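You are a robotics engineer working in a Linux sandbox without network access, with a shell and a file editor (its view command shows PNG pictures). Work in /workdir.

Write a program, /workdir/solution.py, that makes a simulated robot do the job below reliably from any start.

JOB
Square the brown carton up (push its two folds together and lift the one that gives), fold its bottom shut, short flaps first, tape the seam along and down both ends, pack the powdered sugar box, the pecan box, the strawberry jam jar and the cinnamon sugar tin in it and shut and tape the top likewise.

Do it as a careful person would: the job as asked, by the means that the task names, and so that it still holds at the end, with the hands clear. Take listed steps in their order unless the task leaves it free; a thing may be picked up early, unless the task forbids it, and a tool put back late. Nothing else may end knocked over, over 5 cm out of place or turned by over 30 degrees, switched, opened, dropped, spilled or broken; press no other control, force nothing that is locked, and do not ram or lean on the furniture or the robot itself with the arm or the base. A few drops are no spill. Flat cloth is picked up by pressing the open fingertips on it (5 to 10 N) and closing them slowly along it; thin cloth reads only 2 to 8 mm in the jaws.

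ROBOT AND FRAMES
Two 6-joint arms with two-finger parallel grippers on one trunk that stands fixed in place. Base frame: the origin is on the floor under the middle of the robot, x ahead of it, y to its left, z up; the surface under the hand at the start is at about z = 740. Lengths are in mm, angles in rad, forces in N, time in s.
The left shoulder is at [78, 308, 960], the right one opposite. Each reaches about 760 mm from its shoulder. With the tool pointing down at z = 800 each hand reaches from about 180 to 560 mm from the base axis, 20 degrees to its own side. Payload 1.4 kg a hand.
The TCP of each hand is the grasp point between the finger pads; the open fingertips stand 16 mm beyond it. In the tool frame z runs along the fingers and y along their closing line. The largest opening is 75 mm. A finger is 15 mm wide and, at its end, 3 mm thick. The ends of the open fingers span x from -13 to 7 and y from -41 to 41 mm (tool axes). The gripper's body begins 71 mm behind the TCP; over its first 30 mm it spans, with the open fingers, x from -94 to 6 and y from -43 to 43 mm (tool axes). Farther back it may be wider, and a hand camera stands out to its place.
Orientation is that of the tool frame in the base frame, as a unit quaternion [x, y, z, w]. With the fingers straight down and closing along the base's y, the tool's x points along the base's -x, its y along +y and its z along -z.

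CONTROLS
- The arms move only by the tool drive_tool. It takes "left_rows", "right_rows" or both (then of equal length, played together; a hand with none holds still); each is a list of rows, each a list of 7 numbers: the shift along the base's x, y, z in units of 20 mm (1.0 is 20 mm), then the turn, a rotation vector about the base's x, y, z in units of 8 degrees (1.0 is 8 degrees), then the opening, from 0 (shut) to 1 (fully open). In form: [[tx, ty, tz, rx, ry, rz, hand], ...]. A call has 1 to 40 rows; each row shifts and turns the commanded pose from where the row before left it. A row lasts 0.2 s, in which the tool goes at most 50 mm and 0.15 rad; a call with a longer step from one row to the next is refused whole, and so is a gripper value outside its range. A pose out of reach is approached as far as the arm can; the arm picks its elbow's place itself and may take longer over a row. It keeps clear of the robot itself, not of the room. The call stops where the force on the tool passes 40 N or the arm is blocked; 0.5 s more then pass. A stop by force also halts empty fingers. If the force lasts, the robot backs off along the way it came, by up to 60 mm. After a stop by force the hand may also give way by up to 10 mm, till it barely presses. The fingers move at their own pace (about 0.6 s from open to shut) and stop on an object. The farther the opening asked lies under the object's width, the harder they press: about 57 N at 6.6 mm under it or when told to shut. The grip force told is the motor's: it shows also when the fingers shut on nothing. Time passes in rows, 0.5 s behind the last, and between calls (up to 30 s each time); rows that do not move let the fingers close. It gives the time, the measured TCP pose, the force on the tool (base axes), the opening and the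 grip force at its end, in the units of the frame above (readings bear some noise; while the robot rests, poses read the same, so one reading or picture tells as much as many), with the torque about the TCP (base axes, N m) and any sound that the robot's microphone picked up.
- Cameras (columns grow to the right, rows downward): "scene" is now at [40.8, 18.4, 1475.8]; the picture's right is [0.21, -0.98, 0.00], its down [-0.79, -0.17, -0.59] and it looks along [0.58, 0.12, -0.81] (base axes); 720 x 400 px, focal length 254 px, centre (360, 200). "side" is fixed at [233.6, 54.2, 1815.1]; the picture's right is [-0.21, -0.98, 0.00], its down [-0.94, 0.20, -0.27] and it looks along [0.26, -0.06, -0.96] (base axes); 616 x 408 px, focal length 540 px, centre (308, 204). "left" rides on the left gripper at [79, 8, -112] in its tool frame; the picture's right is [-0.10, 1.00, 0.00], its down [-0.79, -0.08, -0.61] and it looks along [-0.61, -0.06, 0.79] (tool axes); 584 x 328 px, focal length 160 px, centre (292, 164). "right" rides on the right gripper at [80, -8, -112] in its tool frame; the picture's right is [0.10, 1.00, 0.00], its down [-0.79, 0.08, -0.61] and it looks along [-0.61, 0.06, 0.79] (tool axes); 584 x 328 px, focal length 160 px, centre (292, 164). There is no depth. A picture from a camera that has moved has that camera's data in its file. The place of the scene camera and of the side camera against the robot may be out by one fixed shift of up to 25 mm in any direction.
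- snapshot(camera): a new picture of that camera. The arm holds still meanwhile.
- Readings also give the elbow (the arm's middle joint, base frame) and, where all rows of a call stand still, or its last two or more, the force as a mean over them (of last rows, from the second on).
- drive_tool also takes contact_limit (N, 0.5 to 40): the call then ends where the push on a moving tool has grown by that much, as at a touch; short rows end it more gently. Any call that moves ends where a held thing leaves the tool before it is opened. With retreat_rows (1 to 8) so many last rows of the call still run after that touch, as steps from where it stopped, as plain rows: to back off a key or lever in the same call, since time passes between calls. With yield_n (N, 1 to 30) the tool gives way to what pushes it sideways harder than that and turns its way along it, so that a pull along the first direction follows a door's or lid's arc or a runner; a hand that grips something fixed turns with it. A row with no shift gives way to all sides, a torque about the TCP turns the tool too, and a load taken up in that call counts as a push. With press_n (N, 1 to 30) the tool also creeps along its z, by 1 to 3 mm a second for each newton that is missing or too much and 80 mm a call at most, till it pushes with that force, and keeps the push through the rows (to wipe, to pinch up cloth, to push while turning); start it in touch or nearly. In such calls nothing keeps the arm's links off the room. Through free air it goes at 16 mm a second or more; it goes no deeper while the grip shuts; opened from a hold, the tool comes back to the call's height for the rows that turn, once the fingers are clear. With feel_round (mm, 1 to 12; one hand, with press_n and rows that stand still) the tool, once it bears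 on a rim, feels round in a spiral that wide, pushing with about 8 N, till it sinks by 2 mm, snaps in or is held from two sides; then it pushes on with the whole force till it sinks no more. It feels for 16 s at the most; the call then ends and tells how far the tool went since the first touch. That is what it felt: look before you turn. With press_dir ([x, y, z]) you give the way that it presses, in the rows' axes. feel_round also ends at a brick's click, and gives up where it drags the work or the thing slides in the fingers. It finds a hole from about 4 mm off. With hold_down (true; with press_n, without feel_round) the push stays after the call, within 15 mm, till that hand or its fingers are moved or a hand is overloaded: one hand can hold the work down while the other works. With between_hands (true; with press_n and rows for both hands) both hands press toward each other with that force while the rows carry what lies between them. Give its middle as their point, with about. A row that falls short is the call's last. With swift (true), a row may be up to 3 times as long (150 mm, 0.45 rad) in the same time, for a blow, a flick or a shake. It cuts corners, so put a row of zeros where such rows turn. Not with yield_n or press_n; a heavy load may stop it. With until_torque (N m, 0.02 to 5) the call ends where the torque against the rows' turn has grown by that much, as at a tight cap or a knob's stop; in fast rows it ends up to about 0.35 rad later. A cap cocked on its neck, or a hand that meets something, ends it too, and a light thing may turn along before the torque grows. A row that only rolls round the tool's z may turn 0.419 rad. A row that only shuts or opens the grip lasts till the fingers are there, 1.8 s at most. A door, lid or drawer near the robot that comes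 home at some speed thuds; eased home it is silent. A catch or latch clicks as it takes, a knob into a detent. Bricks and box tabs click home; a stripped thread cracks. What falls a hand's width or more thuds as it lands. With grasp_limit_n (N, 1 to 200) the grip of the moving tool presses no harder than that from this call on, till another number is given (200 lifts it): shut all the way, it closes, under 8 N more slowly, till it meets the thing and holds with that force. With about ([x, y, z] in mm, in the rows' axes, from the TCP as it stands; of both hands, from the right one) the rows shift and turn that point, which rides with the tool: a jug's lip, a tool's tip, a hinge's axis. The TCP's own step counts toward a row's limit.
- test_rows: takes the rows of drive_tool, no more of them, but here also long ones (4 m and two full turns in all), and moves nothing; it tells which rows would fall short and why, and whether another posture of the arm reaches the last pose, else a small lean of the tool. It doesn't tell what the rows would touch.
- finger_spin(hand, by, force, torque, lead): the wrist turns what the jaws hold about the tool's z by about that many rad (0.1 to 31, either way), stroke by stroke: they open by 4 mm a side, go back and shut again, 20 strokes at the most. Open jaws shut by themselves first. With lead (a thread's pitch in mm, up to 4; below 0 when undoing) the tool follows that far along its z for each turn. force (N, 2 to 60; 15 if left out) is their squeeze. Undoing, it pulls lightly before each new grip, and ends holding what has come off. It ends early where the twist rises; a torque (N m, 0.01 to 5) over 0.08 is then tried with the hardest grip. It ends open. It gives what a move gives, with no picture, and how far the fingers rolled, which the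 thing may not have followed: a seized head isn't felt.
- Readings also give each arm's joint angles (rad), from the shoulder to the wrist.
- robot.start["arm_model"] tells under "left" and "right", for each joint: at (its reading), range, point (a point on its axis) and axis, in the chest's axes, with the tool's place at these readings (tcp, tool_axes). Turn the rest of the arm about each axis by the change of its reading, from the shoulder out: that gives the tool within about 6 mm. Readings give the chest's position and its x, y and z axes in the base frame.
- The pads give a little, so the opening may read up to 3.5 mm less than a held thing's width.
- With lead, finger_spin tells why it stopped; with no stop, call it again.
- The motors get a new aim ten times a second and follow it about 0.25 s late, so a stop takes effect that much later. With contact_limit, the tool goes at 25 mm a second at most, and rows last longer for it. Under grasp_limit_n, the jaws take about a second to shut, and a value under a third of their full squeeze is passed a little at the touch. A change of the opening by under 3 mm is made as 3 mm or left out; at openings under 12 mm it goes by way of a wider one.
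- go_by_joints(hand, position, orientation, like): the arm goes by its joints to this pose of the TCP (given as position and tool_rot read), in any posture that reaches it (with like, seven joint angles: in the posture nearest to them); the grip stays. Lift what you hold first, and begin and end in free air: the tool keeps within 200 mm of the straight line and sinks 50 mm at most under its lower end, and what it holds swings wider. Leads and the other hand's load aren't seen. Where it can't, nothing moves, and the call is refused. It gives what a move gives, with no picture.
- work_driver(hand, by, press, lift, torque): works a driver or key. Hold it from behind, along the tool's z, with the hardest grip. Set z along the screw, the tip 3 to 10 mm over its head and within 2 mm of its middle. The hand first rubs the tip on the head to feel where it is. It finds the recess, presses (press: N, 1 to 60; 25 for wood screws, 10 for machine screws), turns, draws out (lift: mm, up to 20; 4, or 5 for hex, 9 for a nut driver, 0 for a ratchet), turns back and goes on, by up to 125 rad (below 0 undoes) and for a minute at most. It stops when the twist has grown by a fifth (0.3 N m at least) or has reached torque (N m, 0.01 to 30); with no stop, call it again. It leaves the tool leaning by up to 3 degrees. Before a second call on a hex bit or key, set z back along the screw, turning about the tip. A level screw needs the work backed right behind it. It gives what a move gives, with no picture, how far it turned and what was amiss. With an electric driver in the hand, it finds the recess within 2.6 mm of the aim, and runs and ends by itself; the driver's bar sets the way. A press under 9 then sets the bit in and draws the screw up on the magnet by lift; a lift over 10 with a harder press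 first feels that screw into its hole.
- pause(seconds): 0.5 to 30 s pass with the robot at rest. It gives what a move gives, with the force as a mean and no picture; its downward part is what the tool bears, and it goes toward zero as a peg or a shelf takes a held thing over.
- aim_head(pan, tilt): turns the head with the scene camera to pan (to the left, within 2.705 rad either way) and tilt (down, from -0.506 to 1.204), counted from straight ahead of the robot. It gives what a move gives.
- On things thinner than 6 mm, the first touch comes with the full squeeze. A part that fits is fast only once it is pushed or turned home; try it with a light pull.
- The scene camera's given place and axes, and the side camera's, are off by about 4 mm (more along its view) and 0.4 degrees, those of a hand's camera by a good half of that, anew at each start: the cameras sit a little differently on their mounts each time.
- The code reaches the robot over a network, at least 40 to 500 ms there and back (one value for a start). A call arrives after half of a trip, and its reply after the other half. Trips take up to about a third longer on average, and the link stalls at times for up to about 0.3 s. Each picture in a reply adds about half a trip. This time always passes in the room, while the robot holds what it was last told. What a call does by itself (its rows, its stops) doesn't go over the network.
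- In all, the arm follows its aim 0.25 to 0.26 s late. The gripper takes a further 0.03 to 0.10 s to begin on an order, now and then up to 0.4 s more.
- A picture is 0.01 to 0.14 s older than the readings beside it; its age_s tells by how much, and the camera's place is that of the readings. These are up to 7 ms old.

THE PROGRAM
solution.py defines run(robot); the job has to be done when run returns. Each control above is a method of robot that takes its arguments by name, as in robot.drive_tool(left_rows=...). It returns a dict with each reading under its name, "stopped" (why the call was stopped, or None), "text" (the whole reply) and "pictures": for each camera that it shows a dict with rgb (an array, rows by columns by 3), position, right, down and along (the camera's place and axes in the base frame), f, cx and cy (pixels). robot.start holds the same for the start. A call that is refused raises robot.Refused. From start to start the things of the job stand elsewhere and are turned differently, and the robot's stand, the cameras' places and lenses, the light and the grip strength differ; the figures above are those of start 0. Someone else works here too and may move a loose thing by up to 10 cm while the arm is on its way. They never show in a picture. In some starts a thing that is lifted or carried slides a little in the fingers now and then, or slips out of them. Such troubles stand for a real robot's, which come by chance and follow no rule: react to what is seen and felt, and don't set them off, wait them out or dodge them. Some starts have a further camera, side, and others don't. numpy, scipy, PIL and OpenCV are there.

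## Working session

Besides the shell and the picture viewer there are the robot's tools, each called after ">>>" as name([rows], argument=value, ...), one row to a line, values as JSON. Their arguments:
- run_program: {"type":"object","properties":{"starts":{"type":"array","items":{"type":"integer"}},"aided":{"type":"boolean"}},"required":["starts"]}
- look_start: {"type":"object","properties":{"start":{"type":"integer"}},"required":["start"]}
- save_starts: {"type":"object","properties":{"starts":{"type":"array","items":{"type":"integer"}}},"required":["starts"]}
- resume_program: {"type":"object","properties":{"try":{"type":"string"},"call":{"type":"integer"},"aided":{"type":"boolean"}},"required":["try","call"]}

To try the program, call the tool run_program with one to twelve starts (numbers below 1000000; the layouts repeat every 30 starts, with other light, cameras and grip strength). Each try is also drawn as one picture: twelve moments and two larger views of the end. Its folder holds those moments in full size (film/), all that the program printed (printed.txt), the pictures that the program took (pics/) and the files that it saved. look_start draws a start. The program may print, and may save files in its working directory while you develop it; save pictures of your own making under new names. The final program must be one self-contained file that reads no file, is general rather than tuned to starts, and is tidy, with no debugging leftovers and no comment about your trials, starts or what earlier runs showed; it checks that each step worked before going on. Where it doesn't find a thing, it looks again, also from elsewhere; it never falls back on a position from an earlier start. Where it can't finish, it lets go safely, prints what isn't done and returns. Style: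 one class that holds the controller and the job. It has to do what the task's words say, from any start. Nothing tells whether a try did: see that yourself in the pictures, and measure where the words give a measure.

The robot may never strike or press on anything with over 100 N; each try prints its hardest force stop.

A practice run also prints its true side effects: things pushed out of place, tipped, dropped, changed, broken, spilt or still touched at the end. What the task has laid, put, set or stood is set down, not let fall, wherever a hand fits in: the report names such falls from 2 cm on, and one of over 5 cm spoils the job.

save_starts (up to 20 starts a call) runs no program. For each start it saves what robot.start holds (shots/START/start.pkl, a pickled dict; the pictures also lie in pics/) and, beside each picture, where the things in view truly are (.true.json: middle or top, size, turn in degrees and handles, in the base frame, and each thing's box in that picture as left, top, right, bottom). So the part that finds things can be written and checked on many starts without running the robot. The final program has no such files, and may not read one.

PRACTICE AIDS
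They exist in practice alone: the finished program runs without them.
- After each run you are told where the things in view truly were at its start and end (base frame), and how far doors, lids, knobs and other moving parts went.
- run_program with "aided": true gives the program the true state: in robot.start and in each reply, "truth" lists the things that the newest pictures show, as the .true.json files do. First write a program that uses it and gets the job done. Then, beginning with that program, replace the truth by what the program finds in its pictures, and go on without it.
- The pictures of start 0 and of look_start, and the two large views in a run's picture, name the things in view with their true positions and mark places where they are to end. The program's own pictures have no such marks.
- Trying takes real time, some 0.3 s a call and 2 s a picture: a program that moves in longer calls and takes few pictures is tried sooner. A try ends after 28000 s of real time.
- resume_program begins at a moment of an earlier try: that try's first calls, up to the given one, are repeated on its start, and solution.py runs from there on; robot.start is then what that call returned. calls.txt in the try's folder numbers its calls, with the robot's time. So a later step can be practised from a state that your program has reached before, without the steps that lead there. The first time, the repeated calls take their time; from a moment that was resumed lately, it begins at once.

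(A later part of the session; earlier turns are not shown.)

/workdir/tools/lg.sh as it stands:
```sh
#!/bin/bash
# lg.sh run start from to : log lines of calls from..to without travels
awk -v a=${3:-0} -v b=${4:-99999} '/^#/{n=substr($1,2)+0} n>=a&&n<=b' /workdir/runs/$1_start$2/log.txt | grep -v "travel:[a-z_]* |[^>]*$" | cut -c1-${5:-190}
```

```bash
cd /workdir; cat src/f_tape.py src/h_pack.py src/z_main.py
```

```text
    # ------------------------------------------------------------------ taping

    def on_gun(self, up, grip, **otherwise):
        """The right hand round the tape gun's handle, or so far over it."""
        gun = changed(self.gun, **otherwise)
        point = gun.foot + rot_z(gun.yaw) @ gun.hold.point + vec(-.08, .08, 1) * up
        return way(point, rot_z(gun.yaw) @ gun.hold.rot, grip=grip, force=ZERO)

    def aim_at_gun(self, holds, places):
        """Chooses a hold in which the arm can take the gun and bring it to some places (foot, yaw).

        The hand turns on the handle as far as the arm needs; the jaws will turn the gun along.
        """
        def option(turn, hold):
            twisted = changed(hold, rot=rot_z(turn) @ hold.rot)
            return (hold, twisted), [self.on_gun(70, OPEN, hold=twisted),
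                                     *(self.on_gun(30, 0, hold=hold, foot=foot, yaw=yaw) for foot, yaw in places)]

        options = (option(*choice) for choice in product((0, -6, 6, -12, 12, -18, -24), holds))
        hold, self.gun.hold = self.choose('right', options, enough=9)[1]
        return hold

    def take_gun(self, holds, lift, *places):
        """Comes down over the gun's handle, looking twice, grips it and lifts it."""
        gun = self.gun
        gun.seen, hold = False, self.aim_at_gun(holds, places)
        self.travel('right', self.on_gun(70, OPEN))
        if self.look_at(gun, 'right') > 45:
            raise Trouble('the tape gun has been moved')
        self.aim_at_gun([hold], ())
        self.go(12, right=[self.on_gun(70, OPEN), self.on_gun(40, OPEN)])
        if self.look_at(gun, 'right') > 25:
            raise Trouble('the tape gun has been moved')
        self.go(10, right=[self.on_gun(38, OPEN), self.on_gun(0, OPEN)])
        if gun.home is None:
            gun.home = self.arm['right'].q - self.arm['right'].offset, hold
        self.go(rows=5, right=way(grip=0), squeeze=200)
        if abs(self.width('right') - 22) > 6:
            raise Trouble('the right fingers have missed the tape gun')
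        gun.held, gun.hold = 'right', hold
        gun.foot, gun.yaw = self.gun_place(self.aim('right').point, self.aim('right').rot, hold)
        axes = rot_z(gun.yaw)
        self.load('right', [block(gun.foot, axes, *part) for part in GUN_PARTS], (4.5, gun.foot + axes @ vec(20, -5, 25)))
        self.go(12, right=self.on_gun(lift, 0))

    @staticmethod
    def gun_place(point, rot, hold):
        """Where the gun lies (foot, yaw) when the tool has this pose on it."""
        yaw = atan2(*(rot @ hold.rot.T)[1::-1, 0])
        return vec(*(point - rot_z(yaw) @ hold.point)[:2], TABLE), yaw

    def set_gun(self, place, lift):
        """Carries the gun to a place (foot, yaw) at this height, and sets it down."""
        self.gun.foot, self.gun.yaw = place
        if np.linalg.norm(self.aim('right').point - self.on_gun(lift, 0).point) > 190:
            self.travel('right', self.on_gun(130, 0), 30)
        self.go(12, right=[self.on_gun(lift, 0), self.on_gun(8, 0)])
        self.settle('right')
        self.go(3, right=self.on_gun(-2, 0))
        self.load('right')
        self.gun.held, self.gun.seen = None, True
        self.go(rows=3, right=self.on_gun(0, 0))
        self.go(rows=4, right=way(grip=OPEN))
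        self.go(15, right=self.on_gun(110, OPEN))

    def move_gun(self, place):
        if not self.gun.held:
            self.take_gun(MOVING_HOLDS, 30, place)
        self.set_gun(place, 30)

    def choose_rest(self):
        """A place for the gun that is clear of the work, and turned so that the wrist can take it for taping."""
        x, y = self.gun.foot[:2]
        y = np.clip(np.clip(self.tray.foot[1] - 730, -715, -595), y - 150, y)
        foot = vec(min(np.clip(x, 470, 530), self.edge + 225, y + 1170), y, TABLE)
        self.gun.rest = foot, atan2(foot[1] + 260, foot[0] - 100) + 62

    def gun_ready(self):
        """Whether the gun is in the hand, at its rest, or no longer needed."""
        gun = self.gun
        return (gun.held or self.sealed == 2
                or math.dist(gun.foot, gun.rest[0]) < 35 and abs(wrap(gun.yaw - gun.rest[1])) < 12)

    def ready_gun(self):
        self.move_gun(self.gun.rest)
        self.park('right')
        self.look()

    def return_gun(self):
        if self.gun.held:
            self.set_gun(self.gun.rest, 40)

    def put_gun_back(self):
        """Lays the gun where the arm first took it."""
        q, hold = self.gun.home
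        self.move_gun(self.gun_place(*self.forward('right', q + self.arm['right'].offset)[:2], hold))
        self.gun.seen = False
        if self.look_at(self.gun, 'right') > 25:
            raise Trouble('the tape gun does not lie in its place')
        self.park(*HANDS)
        self.gun.done = self.gun.seen = True

    def on_seam(self, x, z, lean, push=0., press=0.):
        """The gun's roller in the seam's plane, z above the shut flaps, the handle leaning to the right."""
        axes, hold = frame(self.along(0, -1, 0), self.along(-sin(lean), 0, -cos(lean))), self.gun.hold
        return way(self.at(x, self.veer + .6 * press, self.carton.hinge + 6 + z), axes @ hold.rot, (ROLLER - hold.point) @ hold.rot, 0,
                   self.along(push, 0, -press))

    def backstop(self, out=0., push=0.):
        """The left fingertips on the left end wall, across from the roller."""
        return way(self.at(-104 - out, 0, self.carton.hinge - 22), self.tool(0, 62, 180), TIP, 0,
                   self.along(push, 0, 0))

    def roll(self, pace, *stops, **others):
        """Takes the roller through stops in the seam's plane, and then measures where it has got to."""
        self.go(pace, right=[self.on_seam(*stop) for stop in stops], **others)
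        self.look('right')
        self.veer = np.clip(self.veer - .7 * self.place_of('right')[1], -9, 9)

    def bring_gun(self, *stop, **others):
        """Brings the roller to a stop, with a new grip on the gun if it has turned in the fingers."""
        self.veer = 0
        for last in (False, True):
            if not self.gun.held:
                self.take_gun([TAPING_HOLD], 130)
            if np.linalg.norm(self.aim('right').point - self.on_seam(*stop).point) > 45:
                self.travel('right', self.on_seam(*stop), 30)
            if self.check_hold() < 14 or last:
                return self.line_up(right=self.on_seam(*stop), **others)
            self.return_gun()

    def roll_seam(self, end, harder=0):
        """Rolls tape from the seam's right end; starts farther out, or presses harder, till it shows there."""
        self.look()
        x, press = 84 if self.tape_shows('scene', [93])[0] else 95, 6.5 + harder
        for _ in range(4):
            self.bring_gun(x, 34, 5)
            self.roll(3, (x, 11, 5), (x, 11, 5, 0, press))
            if self.place_of('right')[2] < self.carton.hinge + 6:
                raise Trouble('the roller has slipped off the carton')
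            self.roll(4, (x, 11, 5, -1, press), ((x + end) / 2, 11, 5, -1, press))
            self.go(4, right=self.on_seam(end, 11, 5, -1, press))
            self.go(8, right=[self.on_seam(end, 11, 5), self.on_seam(end, 45, 5), self.on_seam(125, 60, 5)])
            self.look()
            inner, outer = self.tape_shows('scene', (76, 93))
            if inner and outer:
                return
            x, press, end = (x + 5, press, 60) if inner else (84 if outer else x, min(11, press + 2), end)
        raise Trouble('no tape shows on the end of the seam')

    def roll_end(self, harder):
        """Rolls tape down the right end wall while the left hand backs the carton."""
        push, top, low = 6 + harder, -18 + harder, -50 - harder
        self.bring_gun(145, top, 10, left=self.backstop(40))
        self.roll(5, (122, top, 10), left=self.backstop(7))
        self.go(3, right=self.on_seam(115, top, 10), left=self.backstop())
        self.roll(4, (115, top, 10, -push / 2), (115, top, 10, -push),
                  left=[self.backstop(0, push / 2), self.backstop(0, push)])
        self.roll(3, (115, top + 2, 10, -push), (115, -34, 10, -push, 1))
        if self.place_of('right')[0] < 90:
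            raise Trouble('the roller has slipped off the end wall')
        self.go(3, right=self.on_seam(115, low, 10, -push, 1))
        self.go(5, right=[self.on_seam(116, -47, 10), self.on_seam(135, -42, 10)],
                left=[self.backstop(), self.backstop(15)])
        self.go(12, right=[self.on_seam(135, 30, 7), self.on_seam(125, 60, 5)], left=self.backstop(60))

    def inspect_tape(self):
        """Whether there is tape on the left end, the seam's left and right part, and the right end."""
        options = ((None, [way(self.at(x, 55, self.carton.hinge + z), self.tool(heading, tilt, heading + 180), grip=OPEN)])
                   for z, x, heading, tilt in product((-15, 15), (200, 185), (120, 100, 80), (22, 30, 38)))
        self.park('left')
        self.travel('right', self.choose('right', options, self.room(), 0, 25)[2][0])
        self.look('right')
        seam = self.tape_shows('scene', np.linspace(-93, 93, 12))
        return (self.tape_shows('scene', end=-1).all(), seam[:6].all(), seam[6:].all(),
                self.tape_shows('right', end=1).all())

    def tape_further(self):
        """Tapes what is bare on the right; when all is taped there, first turns the carton half round."""
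        end = seam = False
        if not self.gun.held or self.astray(30, 9):
            self.return_gun()
            self.centre_shut()
            left_end, left, seam, end = self.inspect_tape()
            if left_end and left and seam and end:
                self.sealed, self.folded = self.sealed + 1, []
                return
            if seam and end:
                self.bring_to_spot(1)
                self.centre_shut()
                end, seam = left_end, left
        harder = max(0, self.attempt - 1) % 3 * 1.5
        if not end:
            self.roll_end(harder)
        if not seam:
            self.roll_seam(-15, harder)
        self.return_gun()

    # ------------------------------------------------------------------ packing

    @staticmethod
    def on_thing(thing, rot, up=0.):
        """The open fingertips round the top of a thing, or so far over it."""
        beyond = rot[:, 2] * (14, 14, 0) * bool(thing.disc)
        return way(thing.foot + beyond + UP * (thing.size[2] - 11 + up), rot, TIP, min(OPEN, thing.size[0] + 22), ZERO)

    def choose_take(self, thing, blocks):
        """The right hand on a thing, tilted as it has to be inside the carton."""
        inward = atan2(*(self.arm['right'].base - thing.foot)[1::-1])
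        cameras = [inward + by for by in (80, -80, 100, -100, 50, -50)] if thing.disc else [thing.yaw + 90, thing.yaw - 90]
        options = ((None, [self.on_thing(thing, tool(camera, 14, camera), up) for up in (0, 60)]) for camera in cameras)
        return self.choose('right', options, blocks, bare=0, enough=10)

    def relay_places(self, thing, blocks):
        """The thing as it would stand at free places on the table or the tray, with the right hand's rate there."""
        tray, places = self.thing_block(self.tray), []
        others = [part for part in blocks[1:] if not np.allclose(part[0], tray[0])]
        grid = product(np.arange(self.edge + 40, 480, 14), range(-130, 101, 14))
        for x, y in sorted(grid, key=lambda place: math.dist(place, (375, -20))):
            inside = np.abs((vec(x, y, 0) - tray[0]) @ tray[1])[:2].max() < 100
            for yaw in (0,) if thing.disc else range(0, 180, 20):
                there = changed(thing, foot=vec(x, y, TABLE + 4 * inside), yaw=yaw)
                rim = there.foot + UP * 3 + thing.size * np.array([(a, b, 0) for a in (-.5, 0, .5) for b in (-.5, 0, .5)]) @ rot_z(yaw).T
                free = 90 - np.abs((rim - tray[0]) @ tray[1]).max() if inside else self.gaps(rim, [tray]).min() - 10
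                if min(free, self.gaps(rim, others).min() - 12, rim[:, 0].min() - self.edge - 15) > 0:
                    places.append((self.choose_take(there, blocks)[0], there))
            if sum(worth >= 10 for worth, _ in places) > 40:
                break
        return sorted(places, key=lambda place: -min(10, place[0]))[:60]

    def choose_relay(self, thing, blocks):
        """The left hand's grasp of a thing, as upright as can be, and where it sets it for the right one."""
        outward = atan2(*(thing.foot - self.arm['left'].base)[1::-1])
        cameras = [outward + by for by in (180, 150, -150, 120, -120)] if thing.disc else [thing.yaw + 90, thing.yaw - 90]
        places, best = self.relay_places(thing, blocks), (-1e9, None, None)
        for tilt, square in ((0, 1), (12, 1), (22, 1), (12, 0), (30, 1), (38, 1), (22, 0), (46, 1), (54, 1), (30, 0)):
            for camera in cameras:
                rot = tool(camera + 180 * (cos(camera - outward) < 0) if square else outward, tilt, camera)
                grasp = self.rate('left', [self.on_thing(thing, rot, up) for up in (0, 60)], blocks, 0, best[0])
                for (taken, there), half in product(places, range(0, 360, 40 if thing.disc else 180)):
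                    if min(grasp, taken) > best[0] and best[0] < 10:
                        there = changed(there, yaw=there.yaw + half)
                        ways = [self.on_thing(there, self.set_down(rot, there.yaw - thing.yaw), up) for up in (0, 60)]
                        worth = min(grasp, taken, self.rate('left', ways, blocks, 0, best[0]))
                        best = max(best, (worth, rot, there), key=lambda option: option[0])
        return best

    @staticmethod
    def set_down(rot, turn):
        """A grasp's axes, turned, and tipped so that the thing, which the jaws have aligned, stands level."""
        return rot_z(turn) @ turned(np.cross(rot[:, 1], unit(rot[:, 1] * (1, 1, 0))) * 58) @ rot

    def choose_thing(self, things):
        """The first thing that can well be taken, the hand and its axes for it, and where the left one sets it."""
        best = (-1e9,)
        for thing in things:
            blocks = self.room(but=thing)
            worth, _, ways = self.choose_take(thing, blocks)
            options = [(worth + 3, thing, 'right', ways[0].rot, None)]
            if worth < 5:
                worth, rot, there = self.choose_relay(thing, blocks)
                options.append((worth, thing, 'left', rot, there))
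            best = max(best, *options, key=lambda option: option[0])
            if best[0] >= 8:
                break
        return best[1:]

    def pick(self, thing, hand, rot):
        """Comes down over a thing, looking twice, grips it lightly and lifts it."""
        low = self.on_thing(thing, rot)
        self.travel(hand, moved(low, UP * 60))
        for up, slack in ((60, 35), (22, 14)):
            self.go(8, **{hand: moved(low, UP * up)})
            yaw = thing.yaw
            if self.look_at(thing, hand) > slack:
                raise Trouble(f'the {thing.name} has been moved')
            low = self.on_thing(thing, rot_z(thing.yaw - yaw) @ low.rot)
        self.go(6, **{hand: [moved(low, UP * 20), low]})
        self.settle(hand)
        self.go(rows=7, squeeze=20, **{hand: way(grip=0)})
        if abs(self.width(hand) + 1.5 - thing.size[0]) > 6:
            raise Trouble(f'the fingers have missed the {thing.name}')
        thing.held, thing.grasp = hand, low.rot
        self.load(hand, [self.thing_block(thing)], (1.2, thing.foot))
        self.go(10, **{hand: moved(low, UP * 60, grip=0)})

    def relay(self, thing):
        """Sets a thing down on the table or the tray."""
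        hand, low = thing.held, self.on_thing(thing.relay, self.set_down(thing.grasp, thing.relay.yaw - thing.yaw))
        self.travel(hand, moved(low, UP * 50, grip=0), 25)
        self.go(8, **{hand: moved(low, UP * 14, grip=0)})
        self.settle(hand)
        self.go(3, **{hand: [moved(low, -3 * UP, grip=0), way(force=-2 * UP)]})
        self.load(hand)
        thing.held, thing.foot, thing.yaw = None, thing.relay.foot, thing.relay.yaw
        self.go(rows=4, **{hand: way(grip=low.grip, force=ZERO)})
        self.go(12, **{hand: moved(low, UP * 60)})
        self.park(hand)

    def in_carton(self, thing, high, share, grip=0.):
        """The right fingertips over a thing's place in the carton, gone this share of the way to its row.

        Only the gripper's body enters the carton: its camera and its wrist stay above the flaps.
        """
        x, y, lean, tilt = (49, -25, -4, 14) if thing.disc else (47, 36, 15, 16)
        camera = 90 - 90 * thing.end
        rot = rot_x(lean * share ** 2 + np.interp(high, (140, 235), (0, 12))) @ tool(camera, tilt, camera)
        return way(self.at(x * thing.end, y * share, high), rot_z(self.carton.yaw) @ rot, TIP, grip)

    def stow(self, thing):
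        """Stands what the right hand holds in its corner of the carton."""
        self.travel('right', self.in_carton(thing, 235, 0), 25)
        self.look()
        self.go(8, right=[self.in_carton(thing, high, 0) for high in (235, 190)])
        self.line_up(right=self.in_carton(thing, 190, 0))
        low, loose = (47.5 if thing.disc else 40) - 3.5 * thing.end, thing.size[0] + 11
        self.go(7, right=[self.in_carton(thing, *stop) for stop in ((180, 0), (115, 0), (85, 1))])
        for share in (1, 1.35 if thing.disc else 1.15):
            self.go(4, right=[self.in_carton(thing, high, share) for high in (68, low)])
            if self.place_of('right')[2] < low + 12:
                break
        else:
            self.go(7, right=[self.in_carton(thing, *stop) for stop in ((85, 1), (115, 0), (180, 0))])
            raise Trouble(f'the {thing.name} does not come down in the carton')
        self.load('right')
        thing.held, thing.done, thing.foot = None, True, self.where('right') * (1, 1, 0) + UP * (TABLE + 7)
        self.go(rows=4, right=self.in_carton(thing, low, share - .07, loose))
        self.go(7, right=[self.in_carton(thing, *stop, loose) for stop in ((70, .85), (110, 0), (215, 0))])

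    def pack(self):
        """Takes a thing one stage on: into the carton, or first within the right hand's reach."""
        thing = next((thing for thing in self.things if thing.held), None)
        if not thing:
            self.centre_open()
            self.park(*HANDS)
            things = next(filter(None, map(self.find_things, self.glances())), None)
            self.face_work()
            if not things:
                raise Trouble('a thing to be packed does not show')
            thing, hand, rot, there = self.choose_thing(things)
            thing.relay = there or changed(thing)
            self.pick(thing, hand, rot)
        if thing.held == 'left':
            self.relay(thing)
        else:
            self.stow(thing)

    # ------------------------------------------------------------------ the job

    def choose_spot(self):
        """The work spot: in reach of both hands, with room for the carton to turn beside the tray."""
        for y in range(-225, -266, -10):
            foot = vec(435 + (y + 225) / 4, y, TABLE)
            if self.gaps(foot[None], [self.thing_block(self.tray)])[0] > 145:
                break
        self.spot = Record(foot=foot, yaw=atan2(y - 300, foot[0] - 60) - 6.5)

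    def withdraw(self, hand):
        """Draws a hand back out of the work; it keeps what it carries, but lets go of anything else."""
        arm, rot = self.arm[hand], self.pose(hand)[1]
        if arm.cargo and self.width(hand) < 12:
            self.load(hand)
            for thing in (*self.things, self.gun):
                if thing.held == hand:
                    thing.held, thing.foot = None, vec(*self.pose(hand)[0][:2], TABLE)
        if np.linalg.norm(self.aim(hand).point - self.aside(hand).point) > 30:
            if not arm.cargo and self.width(hand) > arm.grip + .8:
                self.go(rows=4, **{hand: way(self.where(hand), rot, arm.at, min(OPEN, self.width(hand) + 20), ZERO)})
            self.let_go(**{hand: UP * 70 if arm.cargo else UP * 10 - rot[:, 2] * 100})

    def back_off(self):
        """Takes both hands aside after trouble; what lies where is then in doubt."""
        self.lost += 1
        for move, *hand in ((self.withdraw, 'right'), (self.withdraw, 'left'), (self.park, 'left'),
                            (self.return_gun,), (self.park, 'right'), (self.park, *HANDS), (self.flee, 'left'),
                            (self.flee, 'right')):
            try:
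                move(*hand)
            except (Trouble, self.robot.Refused) as trouble:
                print('While backing off:', trouble)

    def goals(self):
        """The job in its order: what is to be done, whether it is, the step toward it, and how often to take it."""
        def closing(end, name):
            return [(f'fold the short {name} flaps', lambda: self.sealed > end or not self.open_shorts(),
                     self.fold_next_short, 8),
                    (f'fold the long {name} flaps', lambda: self.sealed > end or self.carton.taped, self.shut_flaps, 5),
                    (f'tape the {name}', lambda: self.sealed > end, self.tape_further, 10)]

        return [('find the things', lambda: self.spot, self.survey, 1),
                ('find the carton again', lambda: not self.lost, self.find_again, 40),
                ('measure the hands', lambda: self.calibrated, self.calibrate, 4),
                ('find the tape gun', lambda: self.gun.held or self.gun.seen, self.seek_gun, 12),
                ('lay the tape gun ready', self.gun_ready, self.ready_gun, 8),
                ('square the carton up', lambda: self.carton.hinge or self.carton.shear > 76, self.square_up, 8),
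                ('stand the carton up', self.stands_ready, self.stand_up, 5),
                *closing(0, 'bottom'),
                ('turn the carton over', lambda: self.carton.hinge == HINGE_UPRIGHT, self.turn_over, 5),
                ('pack the things', lambda: all(thing.done for thing in self.things), self.pack, 24),
                *closing(1, 'top'),
                ('put the tape gun back', lambda: self.gun.done, self.put_gun_back, 4)]

    def take_step(self, name, step):
        try:
            step()
        except (Trouble, self.robot.Refused) as trouble:
            print(f'Trouble with "{name}": {trouble}')
            if self.spot:
                self.back_off()

    def give_up(self, undone):
        """Sets down what the hands hold, and tells what is left to do."""
        for thing in self.things:
            if thing.held:
                self.take_step(f'set the {thing.name} down', lambda: self.relay(thing))
        if self.gun.home and (self.gun.held or self.gun.seen):
            self.take_step('put the tape gun back', lambda: (self.return_gun(), self.put_gun_back()))
        print('Not done:', '; '.join(undone))

    def work(self):
        """Takes the step toward the first goal that is not met, again and again."""
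        goals = self.goals()
        attempts = [0] * len(goals)
        while (k := next((k for k, goal in enumerate(goals) if not goal[1]()), None)) is not None:
            name, _, step, most = goals[k]
            if attempts[k] == most:
                return self.give_up([name] + [goal[0] for goal in goals[k + 1:] if not self.calibrated or not goal[1]()])
            self.attempt = attempts[k]
            attempts[k] += 1
            self.take_step(name, step)
        print('The carton is packed, and taped at both ends.')


def run(robot):
    Packer(robot).work()
```

```bash
cd /workdir; tools/lg.sh 103 57 205 241 230; cat runs/103_start57/printed.txt | tail -20
```

```text
#211 roll_seam:6 r(93,-4,6) e(-2,-8,-5) F(0,1,-6) w22 R(88,-5,10) | c 422,-207,126 yaw -54 th 92   >>heard: rip
  #212 look s63 r(94,-3,6)d(-1,0,0) R(88,-5,10) err(0,5,0,-1) 
#213 roll_seam:9 r(48,0,7) e(-10,-6,-4) F(-1,1,-7) w22 R(41,-1,10) | c 422,-207,126 yaw -54 th 92   >>heard: rip, rip
  #214 look s60 r(47,0,7)d(0,0,0) R(41,-1,10) err(1,5,0,-1) 
#215 roll_seam:10 r(9,0,7) e(-10,-7,-4) F(-1,0,-6) w22 R(6,1,10) | c 422,-207,126 yaw -54 th 92   >>heard: rip
#216 roll_seam:11 r(124,5,59) e(-1,3,-1) F(0,-1,1) w22 R(119,6,62) | c 422,-207,126 yaw -54 th 92   >>heard: snap
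  #217 look s61 R(119,6,62) err(2,5,0,-1) 
   tape scene {} ##
#218 let_go:shut_flaps l(-122,0,242) e(-1,1,3) F(0,0,0) w30 R(121,5,63) | c 422,-207,126 yaw -54 th 92 
  #219 look s58 R(121,5,63) err(2,5,0,-1) n=90/90 f=90/90
== tape the bottom 0 (call 219)
  #221 hold (-2,-1,0) (1,-1,-1)
#222 travel:line_up l(-117,-1,255) e(27,-1,99) F(89,1,-63) w0 r(147,12,-19) e(2,12,-1) F(0,-2,-1) w0 R(234,-8,-72) | c 422,-207,126 yaw -54 th 92   >>stopped in row 1 (right hand): the held thing left the tool; the commanded pose 
!! TROUBLE stopped in row 1 (right hand): the held thing left the tool; the commanded pose is now the measured one
#223 let_go:withdraw r(158,-83,208) e(2,-1,-2) F(0,0,0) w0 | c 422,-207,126 yaw -54 th 92 
#224 let_go:withdraw l(-195,-1,332) e(-1,1,3) F(1,0,-1) w0 | c 422,-207,126 yaw -54 th 92 
== find the carton again 0 (call 226)
  #227 look s57 err(2,4,0,-2) n=78/90 f=90/90
== find the tape gun 0 (call 227)
  #229 find r tape  True 
== lay the tape gun ready 1 (call 229)
   aim_at_gun -165 (namespace(point=arr
!! TROUBLE the right hand cannot reach where it has to go
== find the carton again 1 (call 229)
  #230 look s57 err(2,4,0,-2) n=78/90 f=90/90
== find the tape gun 1 (call 230)
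  #232 find r tape  True 
== lay the tape gun ready 2 (call 232)
   aim_at_gun -166 (namespace(point=arr
!! TROUBLE the right hand cannot reach where it has to go
== find the carton again 2 (call 232)
  #233 look s57 err(2,4,0,-2) n=78/90 f=90/90
== find the tape gun 2 (call 233)
  #235 find r tape  True 
== lay the tape gun ready 3 (call 235)
   aim_at_gun -181 (namespace(point=arr
!! TROUBLE the right hand cannot reach where it has to go
== find the carton again 3 (call 235)
  #236 look s57 err(2,4,0,-2) n=78/90 f=90/90
== find the tape gun 3 (call 236)
  #238 find r tape  True 
== lay the tape gun ready 4 (call 238)
   aim_at_gun -188 (namespace(point=arr
!! TROUBLE the right hand cannot reach where it has to go
== find the carton again 4 (call 238)
  #239 look s57 err(2,4,0,-2) n=78/90 f=90/90
== find the tape gun 4 (call 239)
  #241 find r tape  True 
== lay the tape gun ready 5 (call 241)
   aim_at_gun -158 (namespace(point=arr
!! TROUBLE the right hand cannot reach where it has to go
Trouble with "tape the bottom": stopped in row 1 (right hand): the held thing left the tool; the commanded pose is now the measured one
Trouble with "lay the tape gun ready": the right hand cannot reach where it has to go
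Trouble with "lay the tape gun ready": the right hand cannot reach where it has to go
Trouble with "lay the tape gun ready": the right hand cannot reach where it has to go
Trouble with "lay the tape gun ready": the right hand cannot reach where it has to go
Trouble with "lay the tape gun ready": the right hand cannot reach where it has to go
fith@0 meha@6 lata@22 sqca@44 stca@94 fosh@118 fosh@134 folo@147 tabo@219! fica@226 fita@227 lata@229! fica@229 fita@230 lata@232! fica@232 fita@233 lata@235! fica@235 fita@236 lata@238! fica@238 fita@239 lata@241! end@241 real 413s cpu 69 | c 422,-207,126 yaw -54 th 92 
```

View /workdir/runs/103_start57/film.png

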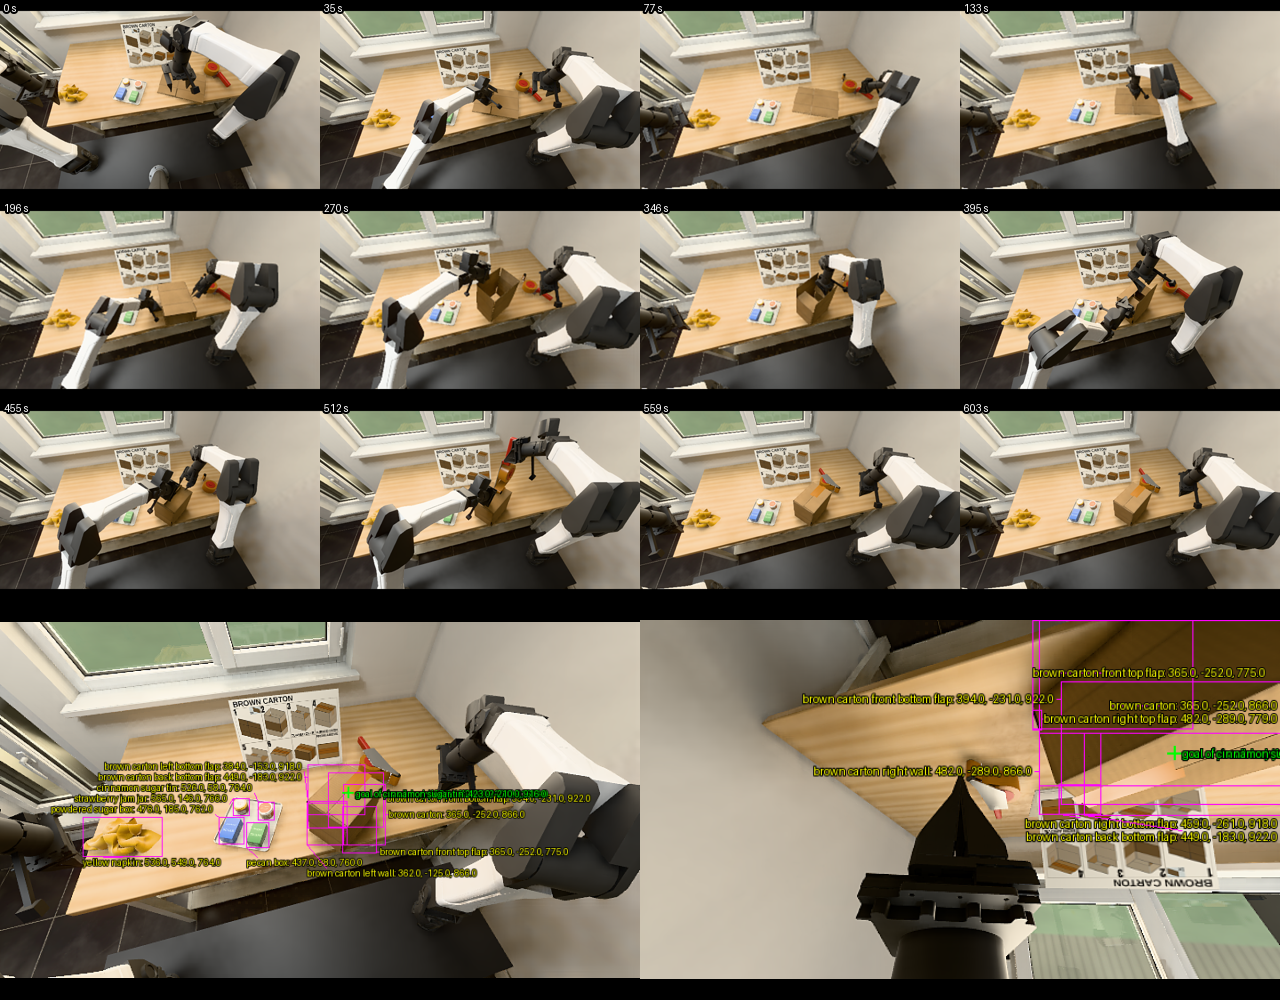

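```bash
cd /workdir; ls runs/103_start57/ runs/103_start57/pics | tail -20; python3 tools/pn.py 2 2 - 103_57#241r 103_57#239s; cat src/c_things.py
```

```text
256_scene.json
256_scene.png
258_right.json
258_right.png
259_scene.json
259_scene.png
261_right.json
261_right.png
262_scene.json
262_scene.png
264_right.json
264_right.png
265_scene.json
265_scene.png
267_right.json
267_right.png
268_scene.json
268_scene.png
270_right.json
270_right.png

    # ------------------------------------------------------------------ seeing the carton

    @staticmethod
    def carton_values(carton):
        return vec(*carton.foot[:2], carton.yaw, carton.shear, 0, 0, 0, *carton.flaps.values(), *carton.under.values())

    @staticmethod
    def carton_from(carton, values):
        return changed(carton, foot=vec(*values[:2], TABLE), yaw=values[2], shear=values[3] if values[3] > 8 else FLAT,
                       flaps=dict(zip(SIDES, values[7:11])))

    @staticmethod
    def carton_plates(carton, values):
        """The carton's faces for (x, y, yaw, shear, rise, two tilts, four flaps, the four at the other end)."""
        axes, shear = rot_z(values[2]), values[3]
        if carton.hinge:
            middle = vec(*values[:2], TABLE + carton.hinge - 51.5)
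        else:
            middle, axes = vec(*values[:2], TABLE) + axes @ vec(70 * cos(shear), 0, CARD + 70 * sin(shear)), axes @ rot_x(90)
        upper, lower = dict(zip(SIDES, values[7:11])), dict(zip(SIDES, values[11:]))
        plates = tube_plates(middle, axes, shear, upper, lower, carton.shear == FLAT)
        return shifted(plates, middle, vec(0, 0, *values[4:7], 0))

    @staticmethod
    def carton_spread(carton, shift, loose):
        """How far each of the carton's values may be off; a loose carton may hang askew in a hand."""
        flat = carton.shear == FLAT
        flaps = [.5 if flat or carton.taped else 4 if carton.hinge else 2] * 4
        under = [.5 if flat or carton.under['near'] > 45 else 2.5] * 4
        return vec(shift, shift, shift / 2.5, 0.3 if flat else 3, *vec(1, .4, .4) * (6 if loose else 1), *flaps, *under)

    def track(self, view, carton, shift, loose=False):
        """Fits the carton to one picture; tells the fit, with the carton that it gives."""
        fit = self.fit(view, lambda values: self.carton_plates(carton, values), self.carton_values(carton),
                       np.diag(self.carton_spread(carton, shift, loose) ** 2), BROWN)
        fit.carton = self.carton_from(carton, fit.values)
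        return fit

    def swing_flaps(self, view, carton, names):
        """The carton with each of these flaps at the angle where it best matches the picture."""
        def worth(option):
            marks = self.contours(view, self.carton_plates(option, self.carton_values(option)))
            return (self.match(view, BROWN, 1, marks.pixels, marks.layer) - .25).sum()

        for name in names:
            now = carton.flaps[name]
            options = [changed(carton, flaps={**carton.flaps, name: angle})
                       for angle in (now, *range(-6, 125 if name in HANDS else 95, 6))]
            carton = max(options, key=lambda option: worth(option) - min(1.5, abs(option.flaps[name] - now) / 10))
        return carton

    def find_carton(self, view, shapes, middle, reach):
        """The best fit of any of these shapes, turned any way, within reach of a place."""
        rough = []
        for shape in shapes:
            rest = self.carton_values(shape)[3:]
            stand_out = self.scan(view, lambda v: self.carton_plates(shape, vec(*v, *rest)), 'card', middle, reach, -90, 180)
            grid = product(*(at + vec(-80, 0, 80) for at in middle[:2]), (-135, -90, -45, 0))
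            for (x, y, yaw), shift in [(place.values, 8) for place in stand_out] + [(place, 40) for place in grid]:
                rough.append(self.track(view, changed(shape, foot=vec(x, y, TABLE), yaw=yaw), shift))
        rough.sort(key=lambda fit: (.4 - fit.share) * fit.points)
        return max((self.track(view, fit.carton, 8) for fit in rough[:4]), key=lambda fit: fit.score)

    def other_shapes(self):
        """How else the carton may lie or stand at this point of the job."""
        def shape(hinge, flaps, under):
            return changed(self.carton, hinge=hinge, shear=88, flaps=flaps, under=under, taped=flaps is SHUT)

        if any(thing.done for thing in self.things):
            return []
        if not self.sealed:
            return [shape(0, STRAIGHT, STRAIGHT), shape(HINGE_INVERTED, STRAIGHT, STRAIGHT)]
        return [shape(0, STRAIGHT, SHUT), shape(HINGE_UPRIGHT, STRAIGHT, SHUT), shape(HINGE_INVERTED, SHUT, STRAIGHT)]

    def look(self, *hands, flaps=(), shears=(), anyhow=False, loose=False, least=.5):
        """Measures the carton, and these hands against it.

        It may have other angles at these flaps, have one of these shears, or lie anyhow.
        """
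        cameras = ['scene', *(hand for hand in hands if hand != self.gun.held)]
        views, old = [self.picture(camera) for camera in cameras], self.carton
        fit = max((self.track(views[0], changed(old, shear=shear), shift, loose)
                   for shear, shift in product((old.shear, *shears), (8, 30))), key=lambda fit: fit.score)
        if flaps:
            fit = self.track(views[0], self.swing_flaps(views[0], fit.carton, flaps), 8, loose)
        if fit.share < (.6 if anyhow else .52):
            other = self.find_carton(views[0], [fit.carton, *self.other_shapes() * anyhow], old.foot, 140)
            fit = other if other.share > .5 and other.score > fit.score + 3 else fit
        if fit.share < .42 and fit.points > 40:
            raise Trouble('the carton does not show as it should')
        carton = fit.carton
        values, _ = self.measure(views, lambda values: self.carton_plates(carton, values),
                                 self.carton_values(carton), self.carton_spread(carton, 4, loose), BROWN, least)
        self.carton, self.views = self.carton_from(carton, values), dict(zip(cameras, views))
        if self.gun.held in hands:
            self.sight_roller(views[0])

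    def look_at_flaps(self, **how):
        """Looks at the standing carton with no hand on it: long flaps that stay down are held by tape."""
        self.look(flaps=('near', 'far'), **how)
        flaps = self.carton.flaps
        taped = flaps['near'] + flaps['far'] > 140
        self.carton = changed(self.carton, taped=taped, flaps=dict(SHUT) if taped else flaps)

    def carried(self, w, old):
        """A waypoint that was meant for the carton as it was thought to stand before."""
        turn = rot_z(self.carton.yaw - old.yaw)
        return changed(w, point=self.carton.foot + turn @ (w.point - old.foot), rot=turn @ w.rot)

    def line_up(self, **ways):
        """Takes hands to waypoints close to the carton, and puts them right by what the cameras show."""
        for hand, w in ways.items():
            if np.linalg.norm(self.aim(hand).point - w.point) > 45:
                self.travel(hand, w)
        for _ in range(3):
            old = self.carton
            self.go(10, **ways)
            self.settle(*ways)
            self.look(*ways)
            if np.linalg.norm(self.carton.foot - old.foot) > 30 or abs(self.carton.yaw - old.yaw) > 12:
                raise Trouble('the carton is not where it was')
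            ways = {hand: self.carried(w, old) for hand, w in ways.items()}
            miss = max(np.linalg.norm(self.aim(hand).point - w.point) for hand, w in ways.items())
            if miss < 9:
                break
        if miss > 3:
            self.go(10, **ways)

    def tape_shows(self, camera, xs=(), end=0):
        """Whether tape shows on the seam at these places along it, and at three down an end wall.

        Tape is redder than the card beside it; where it gleams, it is bluer as well.
        """
        view, top = self.views[camera], self.carton.hinge + 6
        points = np.array([self.at(x, 0, top) for x in xs]
                          + [self.at(104 * end, 0, top - down) for down in (11, 26, 42) if end])
        on, beside = (np.median([[self.read(channel, self.project(view, points + self.along(0, y, 0)))
                                  for channel in cv2.split(view.light)] for y in ys], 0)
                      for ys in ((-15, -9, 9, 15), (-48, -40, 40, 48)))
        red, green, blue = on - beside
        return (red - green + .75 * np.maximum(0, blue - green) > .045) & self.shows(view, points)

    # ------------------------------------------------------------------ seeing the other things

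    def thing_plates(self, thing, foot, yaw):
        """What shows of a thing in its tint."""
        if thing is self.gun:
            return placed(GUN_RED, foot, rot_z(yaw))
        if thing.disc:
            return disc_plates(foot + UP * thing.size[2], thing.disc, True)
        return box_plates(*self.thing_block(changed(thing, foot=foot, yaw=yaw)))

    def find(self, view, thing, middle, reach, others=()):
        """Looks for a thing near a place and apart from others, and notes where it is if it shows."""
        def build(values):
            return self.thing_plates(thing, vec(*values[:2], middle[2] + sum(values[3:])), values[2])

        best, values = .16, None
        for place in self.scan(view, build, thing.tint, middle, reach, thing.yaw, thing.period):
            fit = self.fit(view, build, vec(*place.values, 0), np.diag(np.square((5, 5, 4, 2.5))), thing.edges)
            apart = all(math.dist(fit.values[:2], other.foot[:2]) > 42 for other in others)
            worth = place.score * fit.share * fit.points / max(20, len(self.contours(view, build(fit.values), False).rim))
            if apart and worth > best:
                best, values = worth, fit.values
        if values is not None:
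            thing.foot = vec(*values[:2], middle[2])
            thing.yaw += wrap(values[2] - thing.yaw, thing.period) if thing.period else 0
        return values is not None

    def look_at(self, thing, hand):
        """Measures a thing and the hand against it; tells how far it is from where it was thought to be."""
        def build(values):
            foot = vec(*values[:2], thing.foot[2])
            plates = self.thing_plates(thing, foot, values[2])
            return np.vstack([plates, can_plates(foot, thing.size[0] / 2, thing.size[2] - .3)]) if thing.disc else plates

        self.settle(hand)
        view, old = self.picture(hand), vec(*thing.foot[:2], thing.yaw)
        near, far = (self.fit(view, lambda v: shifted(build(v[:3]), view.pivot, v[3:]), vec(*old, *np.zeros(6)),
                              np.diag(vec(shift, shift, 5, *HAND_DOUBT * 1.3) ** 2), thing.edges) for shift in (6, 30))
        start = far.values[:3] if far.score > near.score + 4 else old
        values, fits = self.measure([view], build, start, (6, 6, 4), thing.edges, .4)
        if not fits[hand].good:
            raise Trouble(f'the {thing.name} is not where it was')
        thing.foot, thing.yaw = vec(*values[:2], thing.foot[2]), values[2] * bool(thing.period)
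        return math.dist(values[:2], old[:2])

    def gun_in_hand(self, hold):
        """The gun's origin and axes, for a pose of the right tool in the gun's own frame."""
        point, rot = self.pose('right')
        return point - rot @ hold.rot.T @ hold.point, rot @ hold.rot.T

    def check_hold(self):
        """Measures how the gun lies in the fingers; tells by how many degrees it has turned in them."""
        def slid(move):
            return way(TAPING_HOLD.point + move[:3], turned(move[3:]) @ TAPING_HOLD.rot)

        hold = self.gun.hold
        start = vec(*(hold.point - TAPING_HOLD.point), *turn_of(hold.rot @ TAPING_HOLD.rot.T)) * (1, 0, 0, 0, 1, 0)
        fit = self.fit(self.picture('right', cargo=False), lambda move: placed(GUN_RED, *self.gun_in_hand(slid(move))),
                       start, np.diag(np.square((6, 2, 3, 1.5, 4, 1.5))), 'red')
        if fit.share > .5:
            self.gun.hold = slid(fit.values)
        return np.linalg.norm(turn_of(self.gun.hold.rot @ TAPING_HOLD.rot.T))

    def sight_roller(self, view):
        """Puts the right hand's place right by where the scene camera shows the gun, across its line of sight."""
        origin, axes = self.gun_in_hand(self.gun.hold)
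        middle, roller = origin + axes @ vec(30, 0, 29), origin + axes @ ROLLER
        fit = self.fit(view, lambda move: shifted(placed(GUN_RED, origin, axes), middle, move),
                       np.zeros(6), np.diag(np.square((5, 5, 5, 2, 2, 2))), 'red')
        if fit.share > .5:
            miss = middle + fit.values[:3] + turned(fit.values[3:]) @ (roller - middle) - roller
            sight = unit(roller - view.place)
            self.arm['right'].bias = self.arm['right'].bias + miss - sight * (miss @ sight)

    def find_edge(self, view):
        """The table's near edge: the last place, going out, that is much darker than its top."""
        points = np.array([[(x, y, TABLE) for y in range(-500, 301, 20)] for x in range(120, 460, 4)])
        red = np.quantile(self.read(view.light[..., 0], self.project(view, points)), .65, axis=1)
        return points[np.flatnonzero(red < red[-12:].mean() - .3).max(initial=0), 0, 0] + 4

    def find_things(self, view, reach=150):
        """Finds the tray and the things still to be packed, and tells which of these show."""
        tray = self.tray
        self.find(view, tray, *((vec(480, 130, TABLE), 280) if tray.foot is None else (tray.foot, reach)))
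        found = []
        for thing in self.things if tray.foot is not None else ():
            middle = tray.foot + UP * 4 if thing.foot is None else thing.foot
            if not thing.done and not thing.held and self.find(view, thing, middle, reach, found):
                found.append(thing)
        return found

    def find_gun(self, middle, reach):
        """Looks for the tape gun near a place, from the right hand and then from the head."""
        self.gun.seen = any(self.find(self.picture(camera), self.gun, middle, reach) for camera in ('right', 'scene'))
        return self.gun.seen

    def seek_gun(self):
        """Looks for the tape gun round where it last was, with the right hand at one place after another."""
        for lookout in (self.aside('right'), LOOKOUT, moved(LOOKOUT, vec(-70, -80, 0))):
            self.travel('right', lookout)
            if self.find_gun(self.gun.foot, 200):
                return
        raise Trouble('the tape gun does not show')

    def face_work(self, turn=GLANCES[0]):
        if np.abs(vec(*self.reply['head pan, tilt']) - turn).max() > .03:
            self.call('aim_head', pan=turn[0], tilt=turn[1])

    def glances(self):
        """Pictures of the table with the head turned the usual way, then other ways."""
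        for turn in GLANCES:
            self.face_work(turn)
            yield self.picture('scene')

    def find_again(self):
        """Looks for the carton, however it may lie now."""
        self.face_work(GLANCES[(self.lost - 1) % 3])
        if self.carton.hinge:
            self.look_at_flaps(shears=() if self.sealed or self.folded else (55, 70, 85), anyhow=True)
        else:
            self.look(shears=(FLAT, 20, 35, 50, 65, 78, 88), anyhow=True)
        self.face_work()
        self.lost = 0

    def survey(self):
        """Finds the table's edge, the flat carton, the tray with the things, and the tape gun."""
        flat = Record(foot=ZERO, yaw=-90, shear=FLAT, hinge=0, flaps=STRAIGHT, under=STRAIGHT, taped=False)
        for hand in HANDS:
            self.step(hand, UP * max(0, 970 - self.where(hand)[2]))
        self.go(40, by_joints=True, left=self.aside('left'), right=LOOKOUT)
        for view in self.glances():
            self.edge = self.edge or self.find_edge(view)
            fit = self.find_carton(view, [flat], vec(470, -230, TABLE), 240)
            self.carton = fit.carton if fit.share > .5 else self.carton
            self.find_things(view)
            self.find_gun(vec(490, -560, TABLE), 200)
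            missing = [thing.name for thing in (self.tray, *self.things, self.gun) if thing.foot is None]
            if self.carton and not missing:
                self.face_work()
                return self.choose_spot()
        raise Trouble('nothing shows of the ' + ', '.join(missing or ['carton']))

    def show_carton(self, hand, roll):
        """Has a hand, rolled so far, look at the flat carton; tells whether that gave a clear fit."""
        middle = self.at(70, 0, 130)
        out = unit((middle - self.arm[hand].base) * (1, 1, 0))
        heading = atan2(out[1], out[0])
        options = ((None, [way(middle - out * back, tool(heading, tilt, heading + roll), grip=OPEN)])
                   for back, tilt in product(range(30, 400, 30), (0, 15, 30, 44)))
        self.park(HANDS[hand == 'left'])
        self.travel(hand, self.choose(hand, options, self.room(), 0, 12)[2][0])
        self.look(hand, least=.555)
        return self.views[hand].share > 0

    def calibrate(self):
        """Shows each hand the flat carton twice, to learn how far off the joints and the scene camera read."""
        for hand, rolls in (('right', (180, 105, 145, -120)), ('left', (-90, -150, 150, -120))):
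            clear = 0
            for roll in rolls:
                clear += clear < 2 and self.show_carton(hand, roll)
        self.park(*HANDS)
        self.look()
        self.find_things(self.views['scene'], 60)
        self.find_gun(self.gun.foot, 60)
        self.choose_rest()
        self.calibrated = True
```

View /workdir/view/a.png

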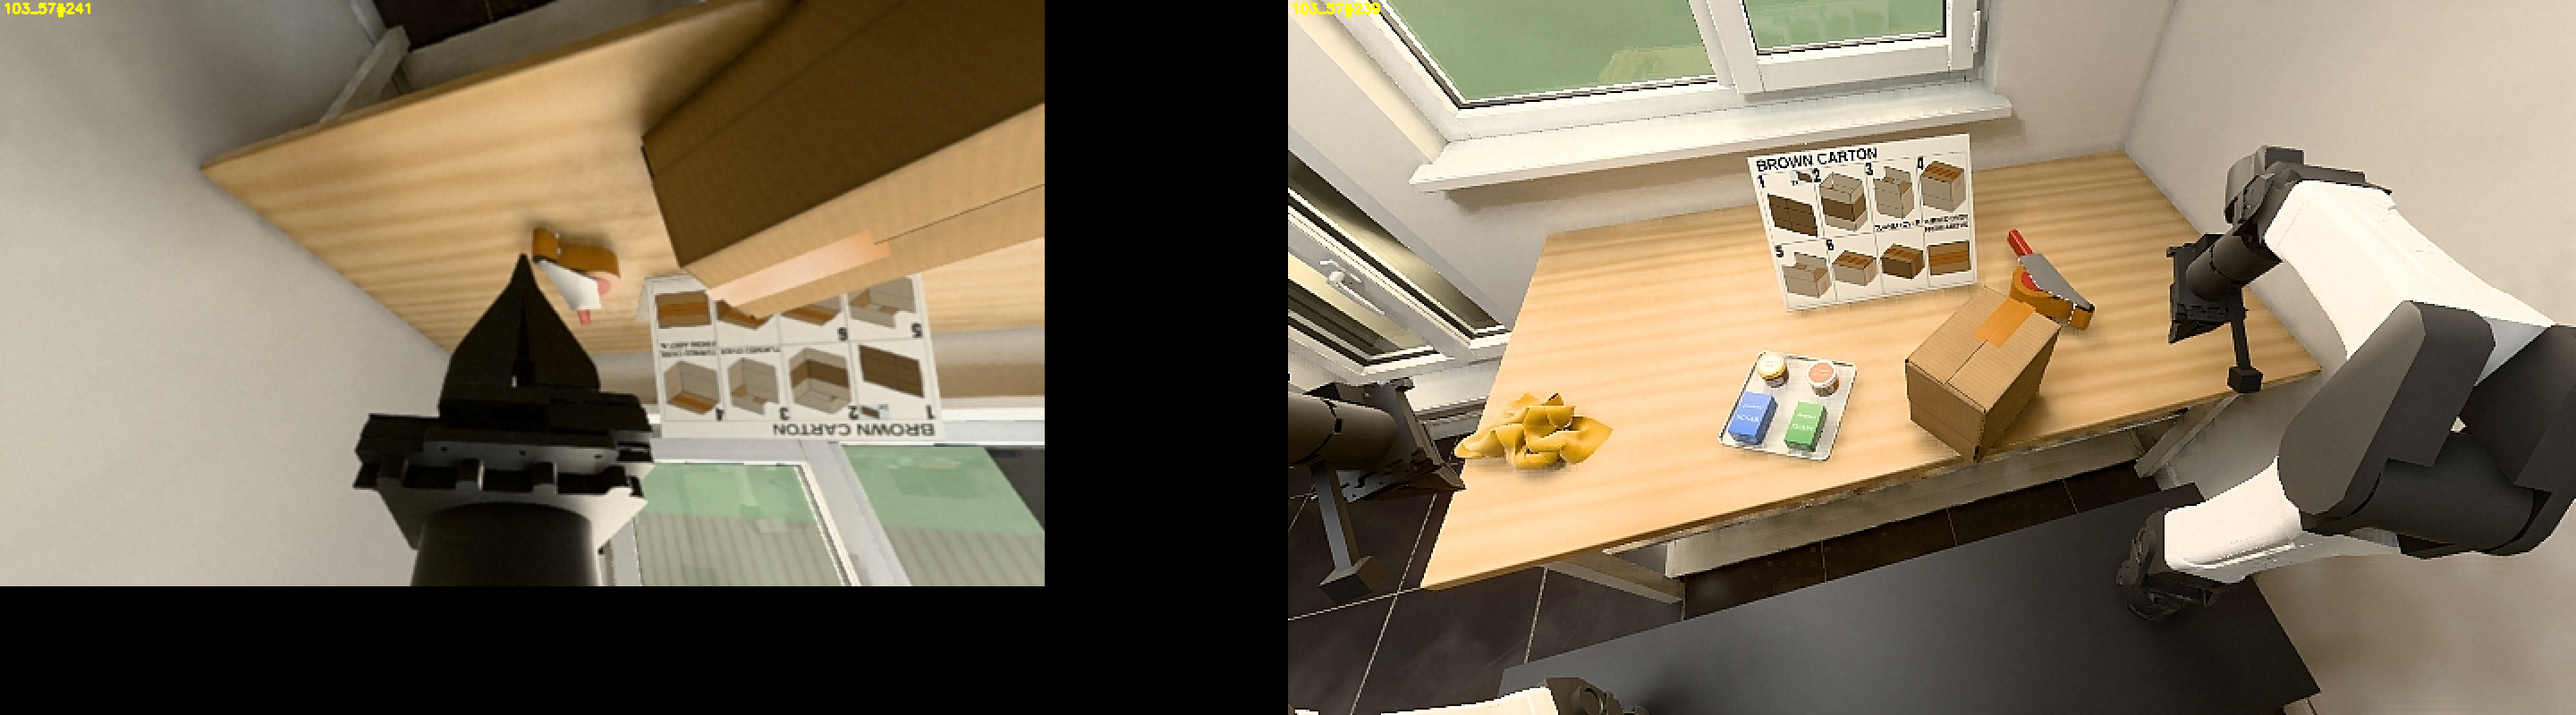

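```bash
cd /workdir; for d in runs/0[6-9][0-9]_* runs/1*; do [ -f $d/log.txt ] || continue; awk -v d=$(basename $d) '/^==/{g=$0} /^#/{l=$1" "$2} /TROUBLE.*(left the tool|has lost)/{print d, g, l}' $d/log.txt; done | cut -c1-130; ls runs | awk -F_ '{print $1}' | uniq -c | awk '$1>3' | tr '\n' ' '
```

```text
092_start33 == tape the bottom 2 (call 285) #286 travel:bring_gun
093_start38 == tape the bottom 7 (call 541) #555 take_gun:19
093_start44 == tape the bottom 9 (call 557) #569 take_gun:19
093_start47 == tape the bottom 7 (call 521) #535 take_gun:19
093_start47 == pack the things 2 (call 641) #659 travel:relay
095_start37 == tape the bottom 1 (call 249) #343 travel:set_gun
095_start37 == pack the things 3 (call 438) #450 pick:17
095_start43 == pack the things 5 (call 534) #550 pick:17
096_start64 == lay the tape gun ready 0 (call 19) #28 set_gun:5
096_start64 == put the tape gun back 0 (call 915) #928 take_gun:21
097_start49 == lay the tape gun ready 0 (call 19) #27 take_gun:21
097_start68 == pack the things 5 (call 619) #636 travel:relay
103_start53 == fold the long bottom flaps 0 (call 140) #216 take_gun:21
103_start53 == pack the things 4 (call 559) #620 pick:17
103_start57 == tape the bottom 0 (call 219) #222 travel:line_up
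103_start63 == tape the bottom 1 (call 300) #369 take_gun:21
103_start92 == fold the long bottom flaps 0 (call 147) #221 take_gun:21
103_start92 == tape the bottom 1 (call 333) #384 take_gun:21
103_start92 == pack the things 1 (call 519) #537 pick:17
103_start92 == fold the long top flaps 0 (call 755) #810 take_gun:21
      7 090       6 092       5 093       6 094       6 095       6 096      10 097       8 100      10 103 
```

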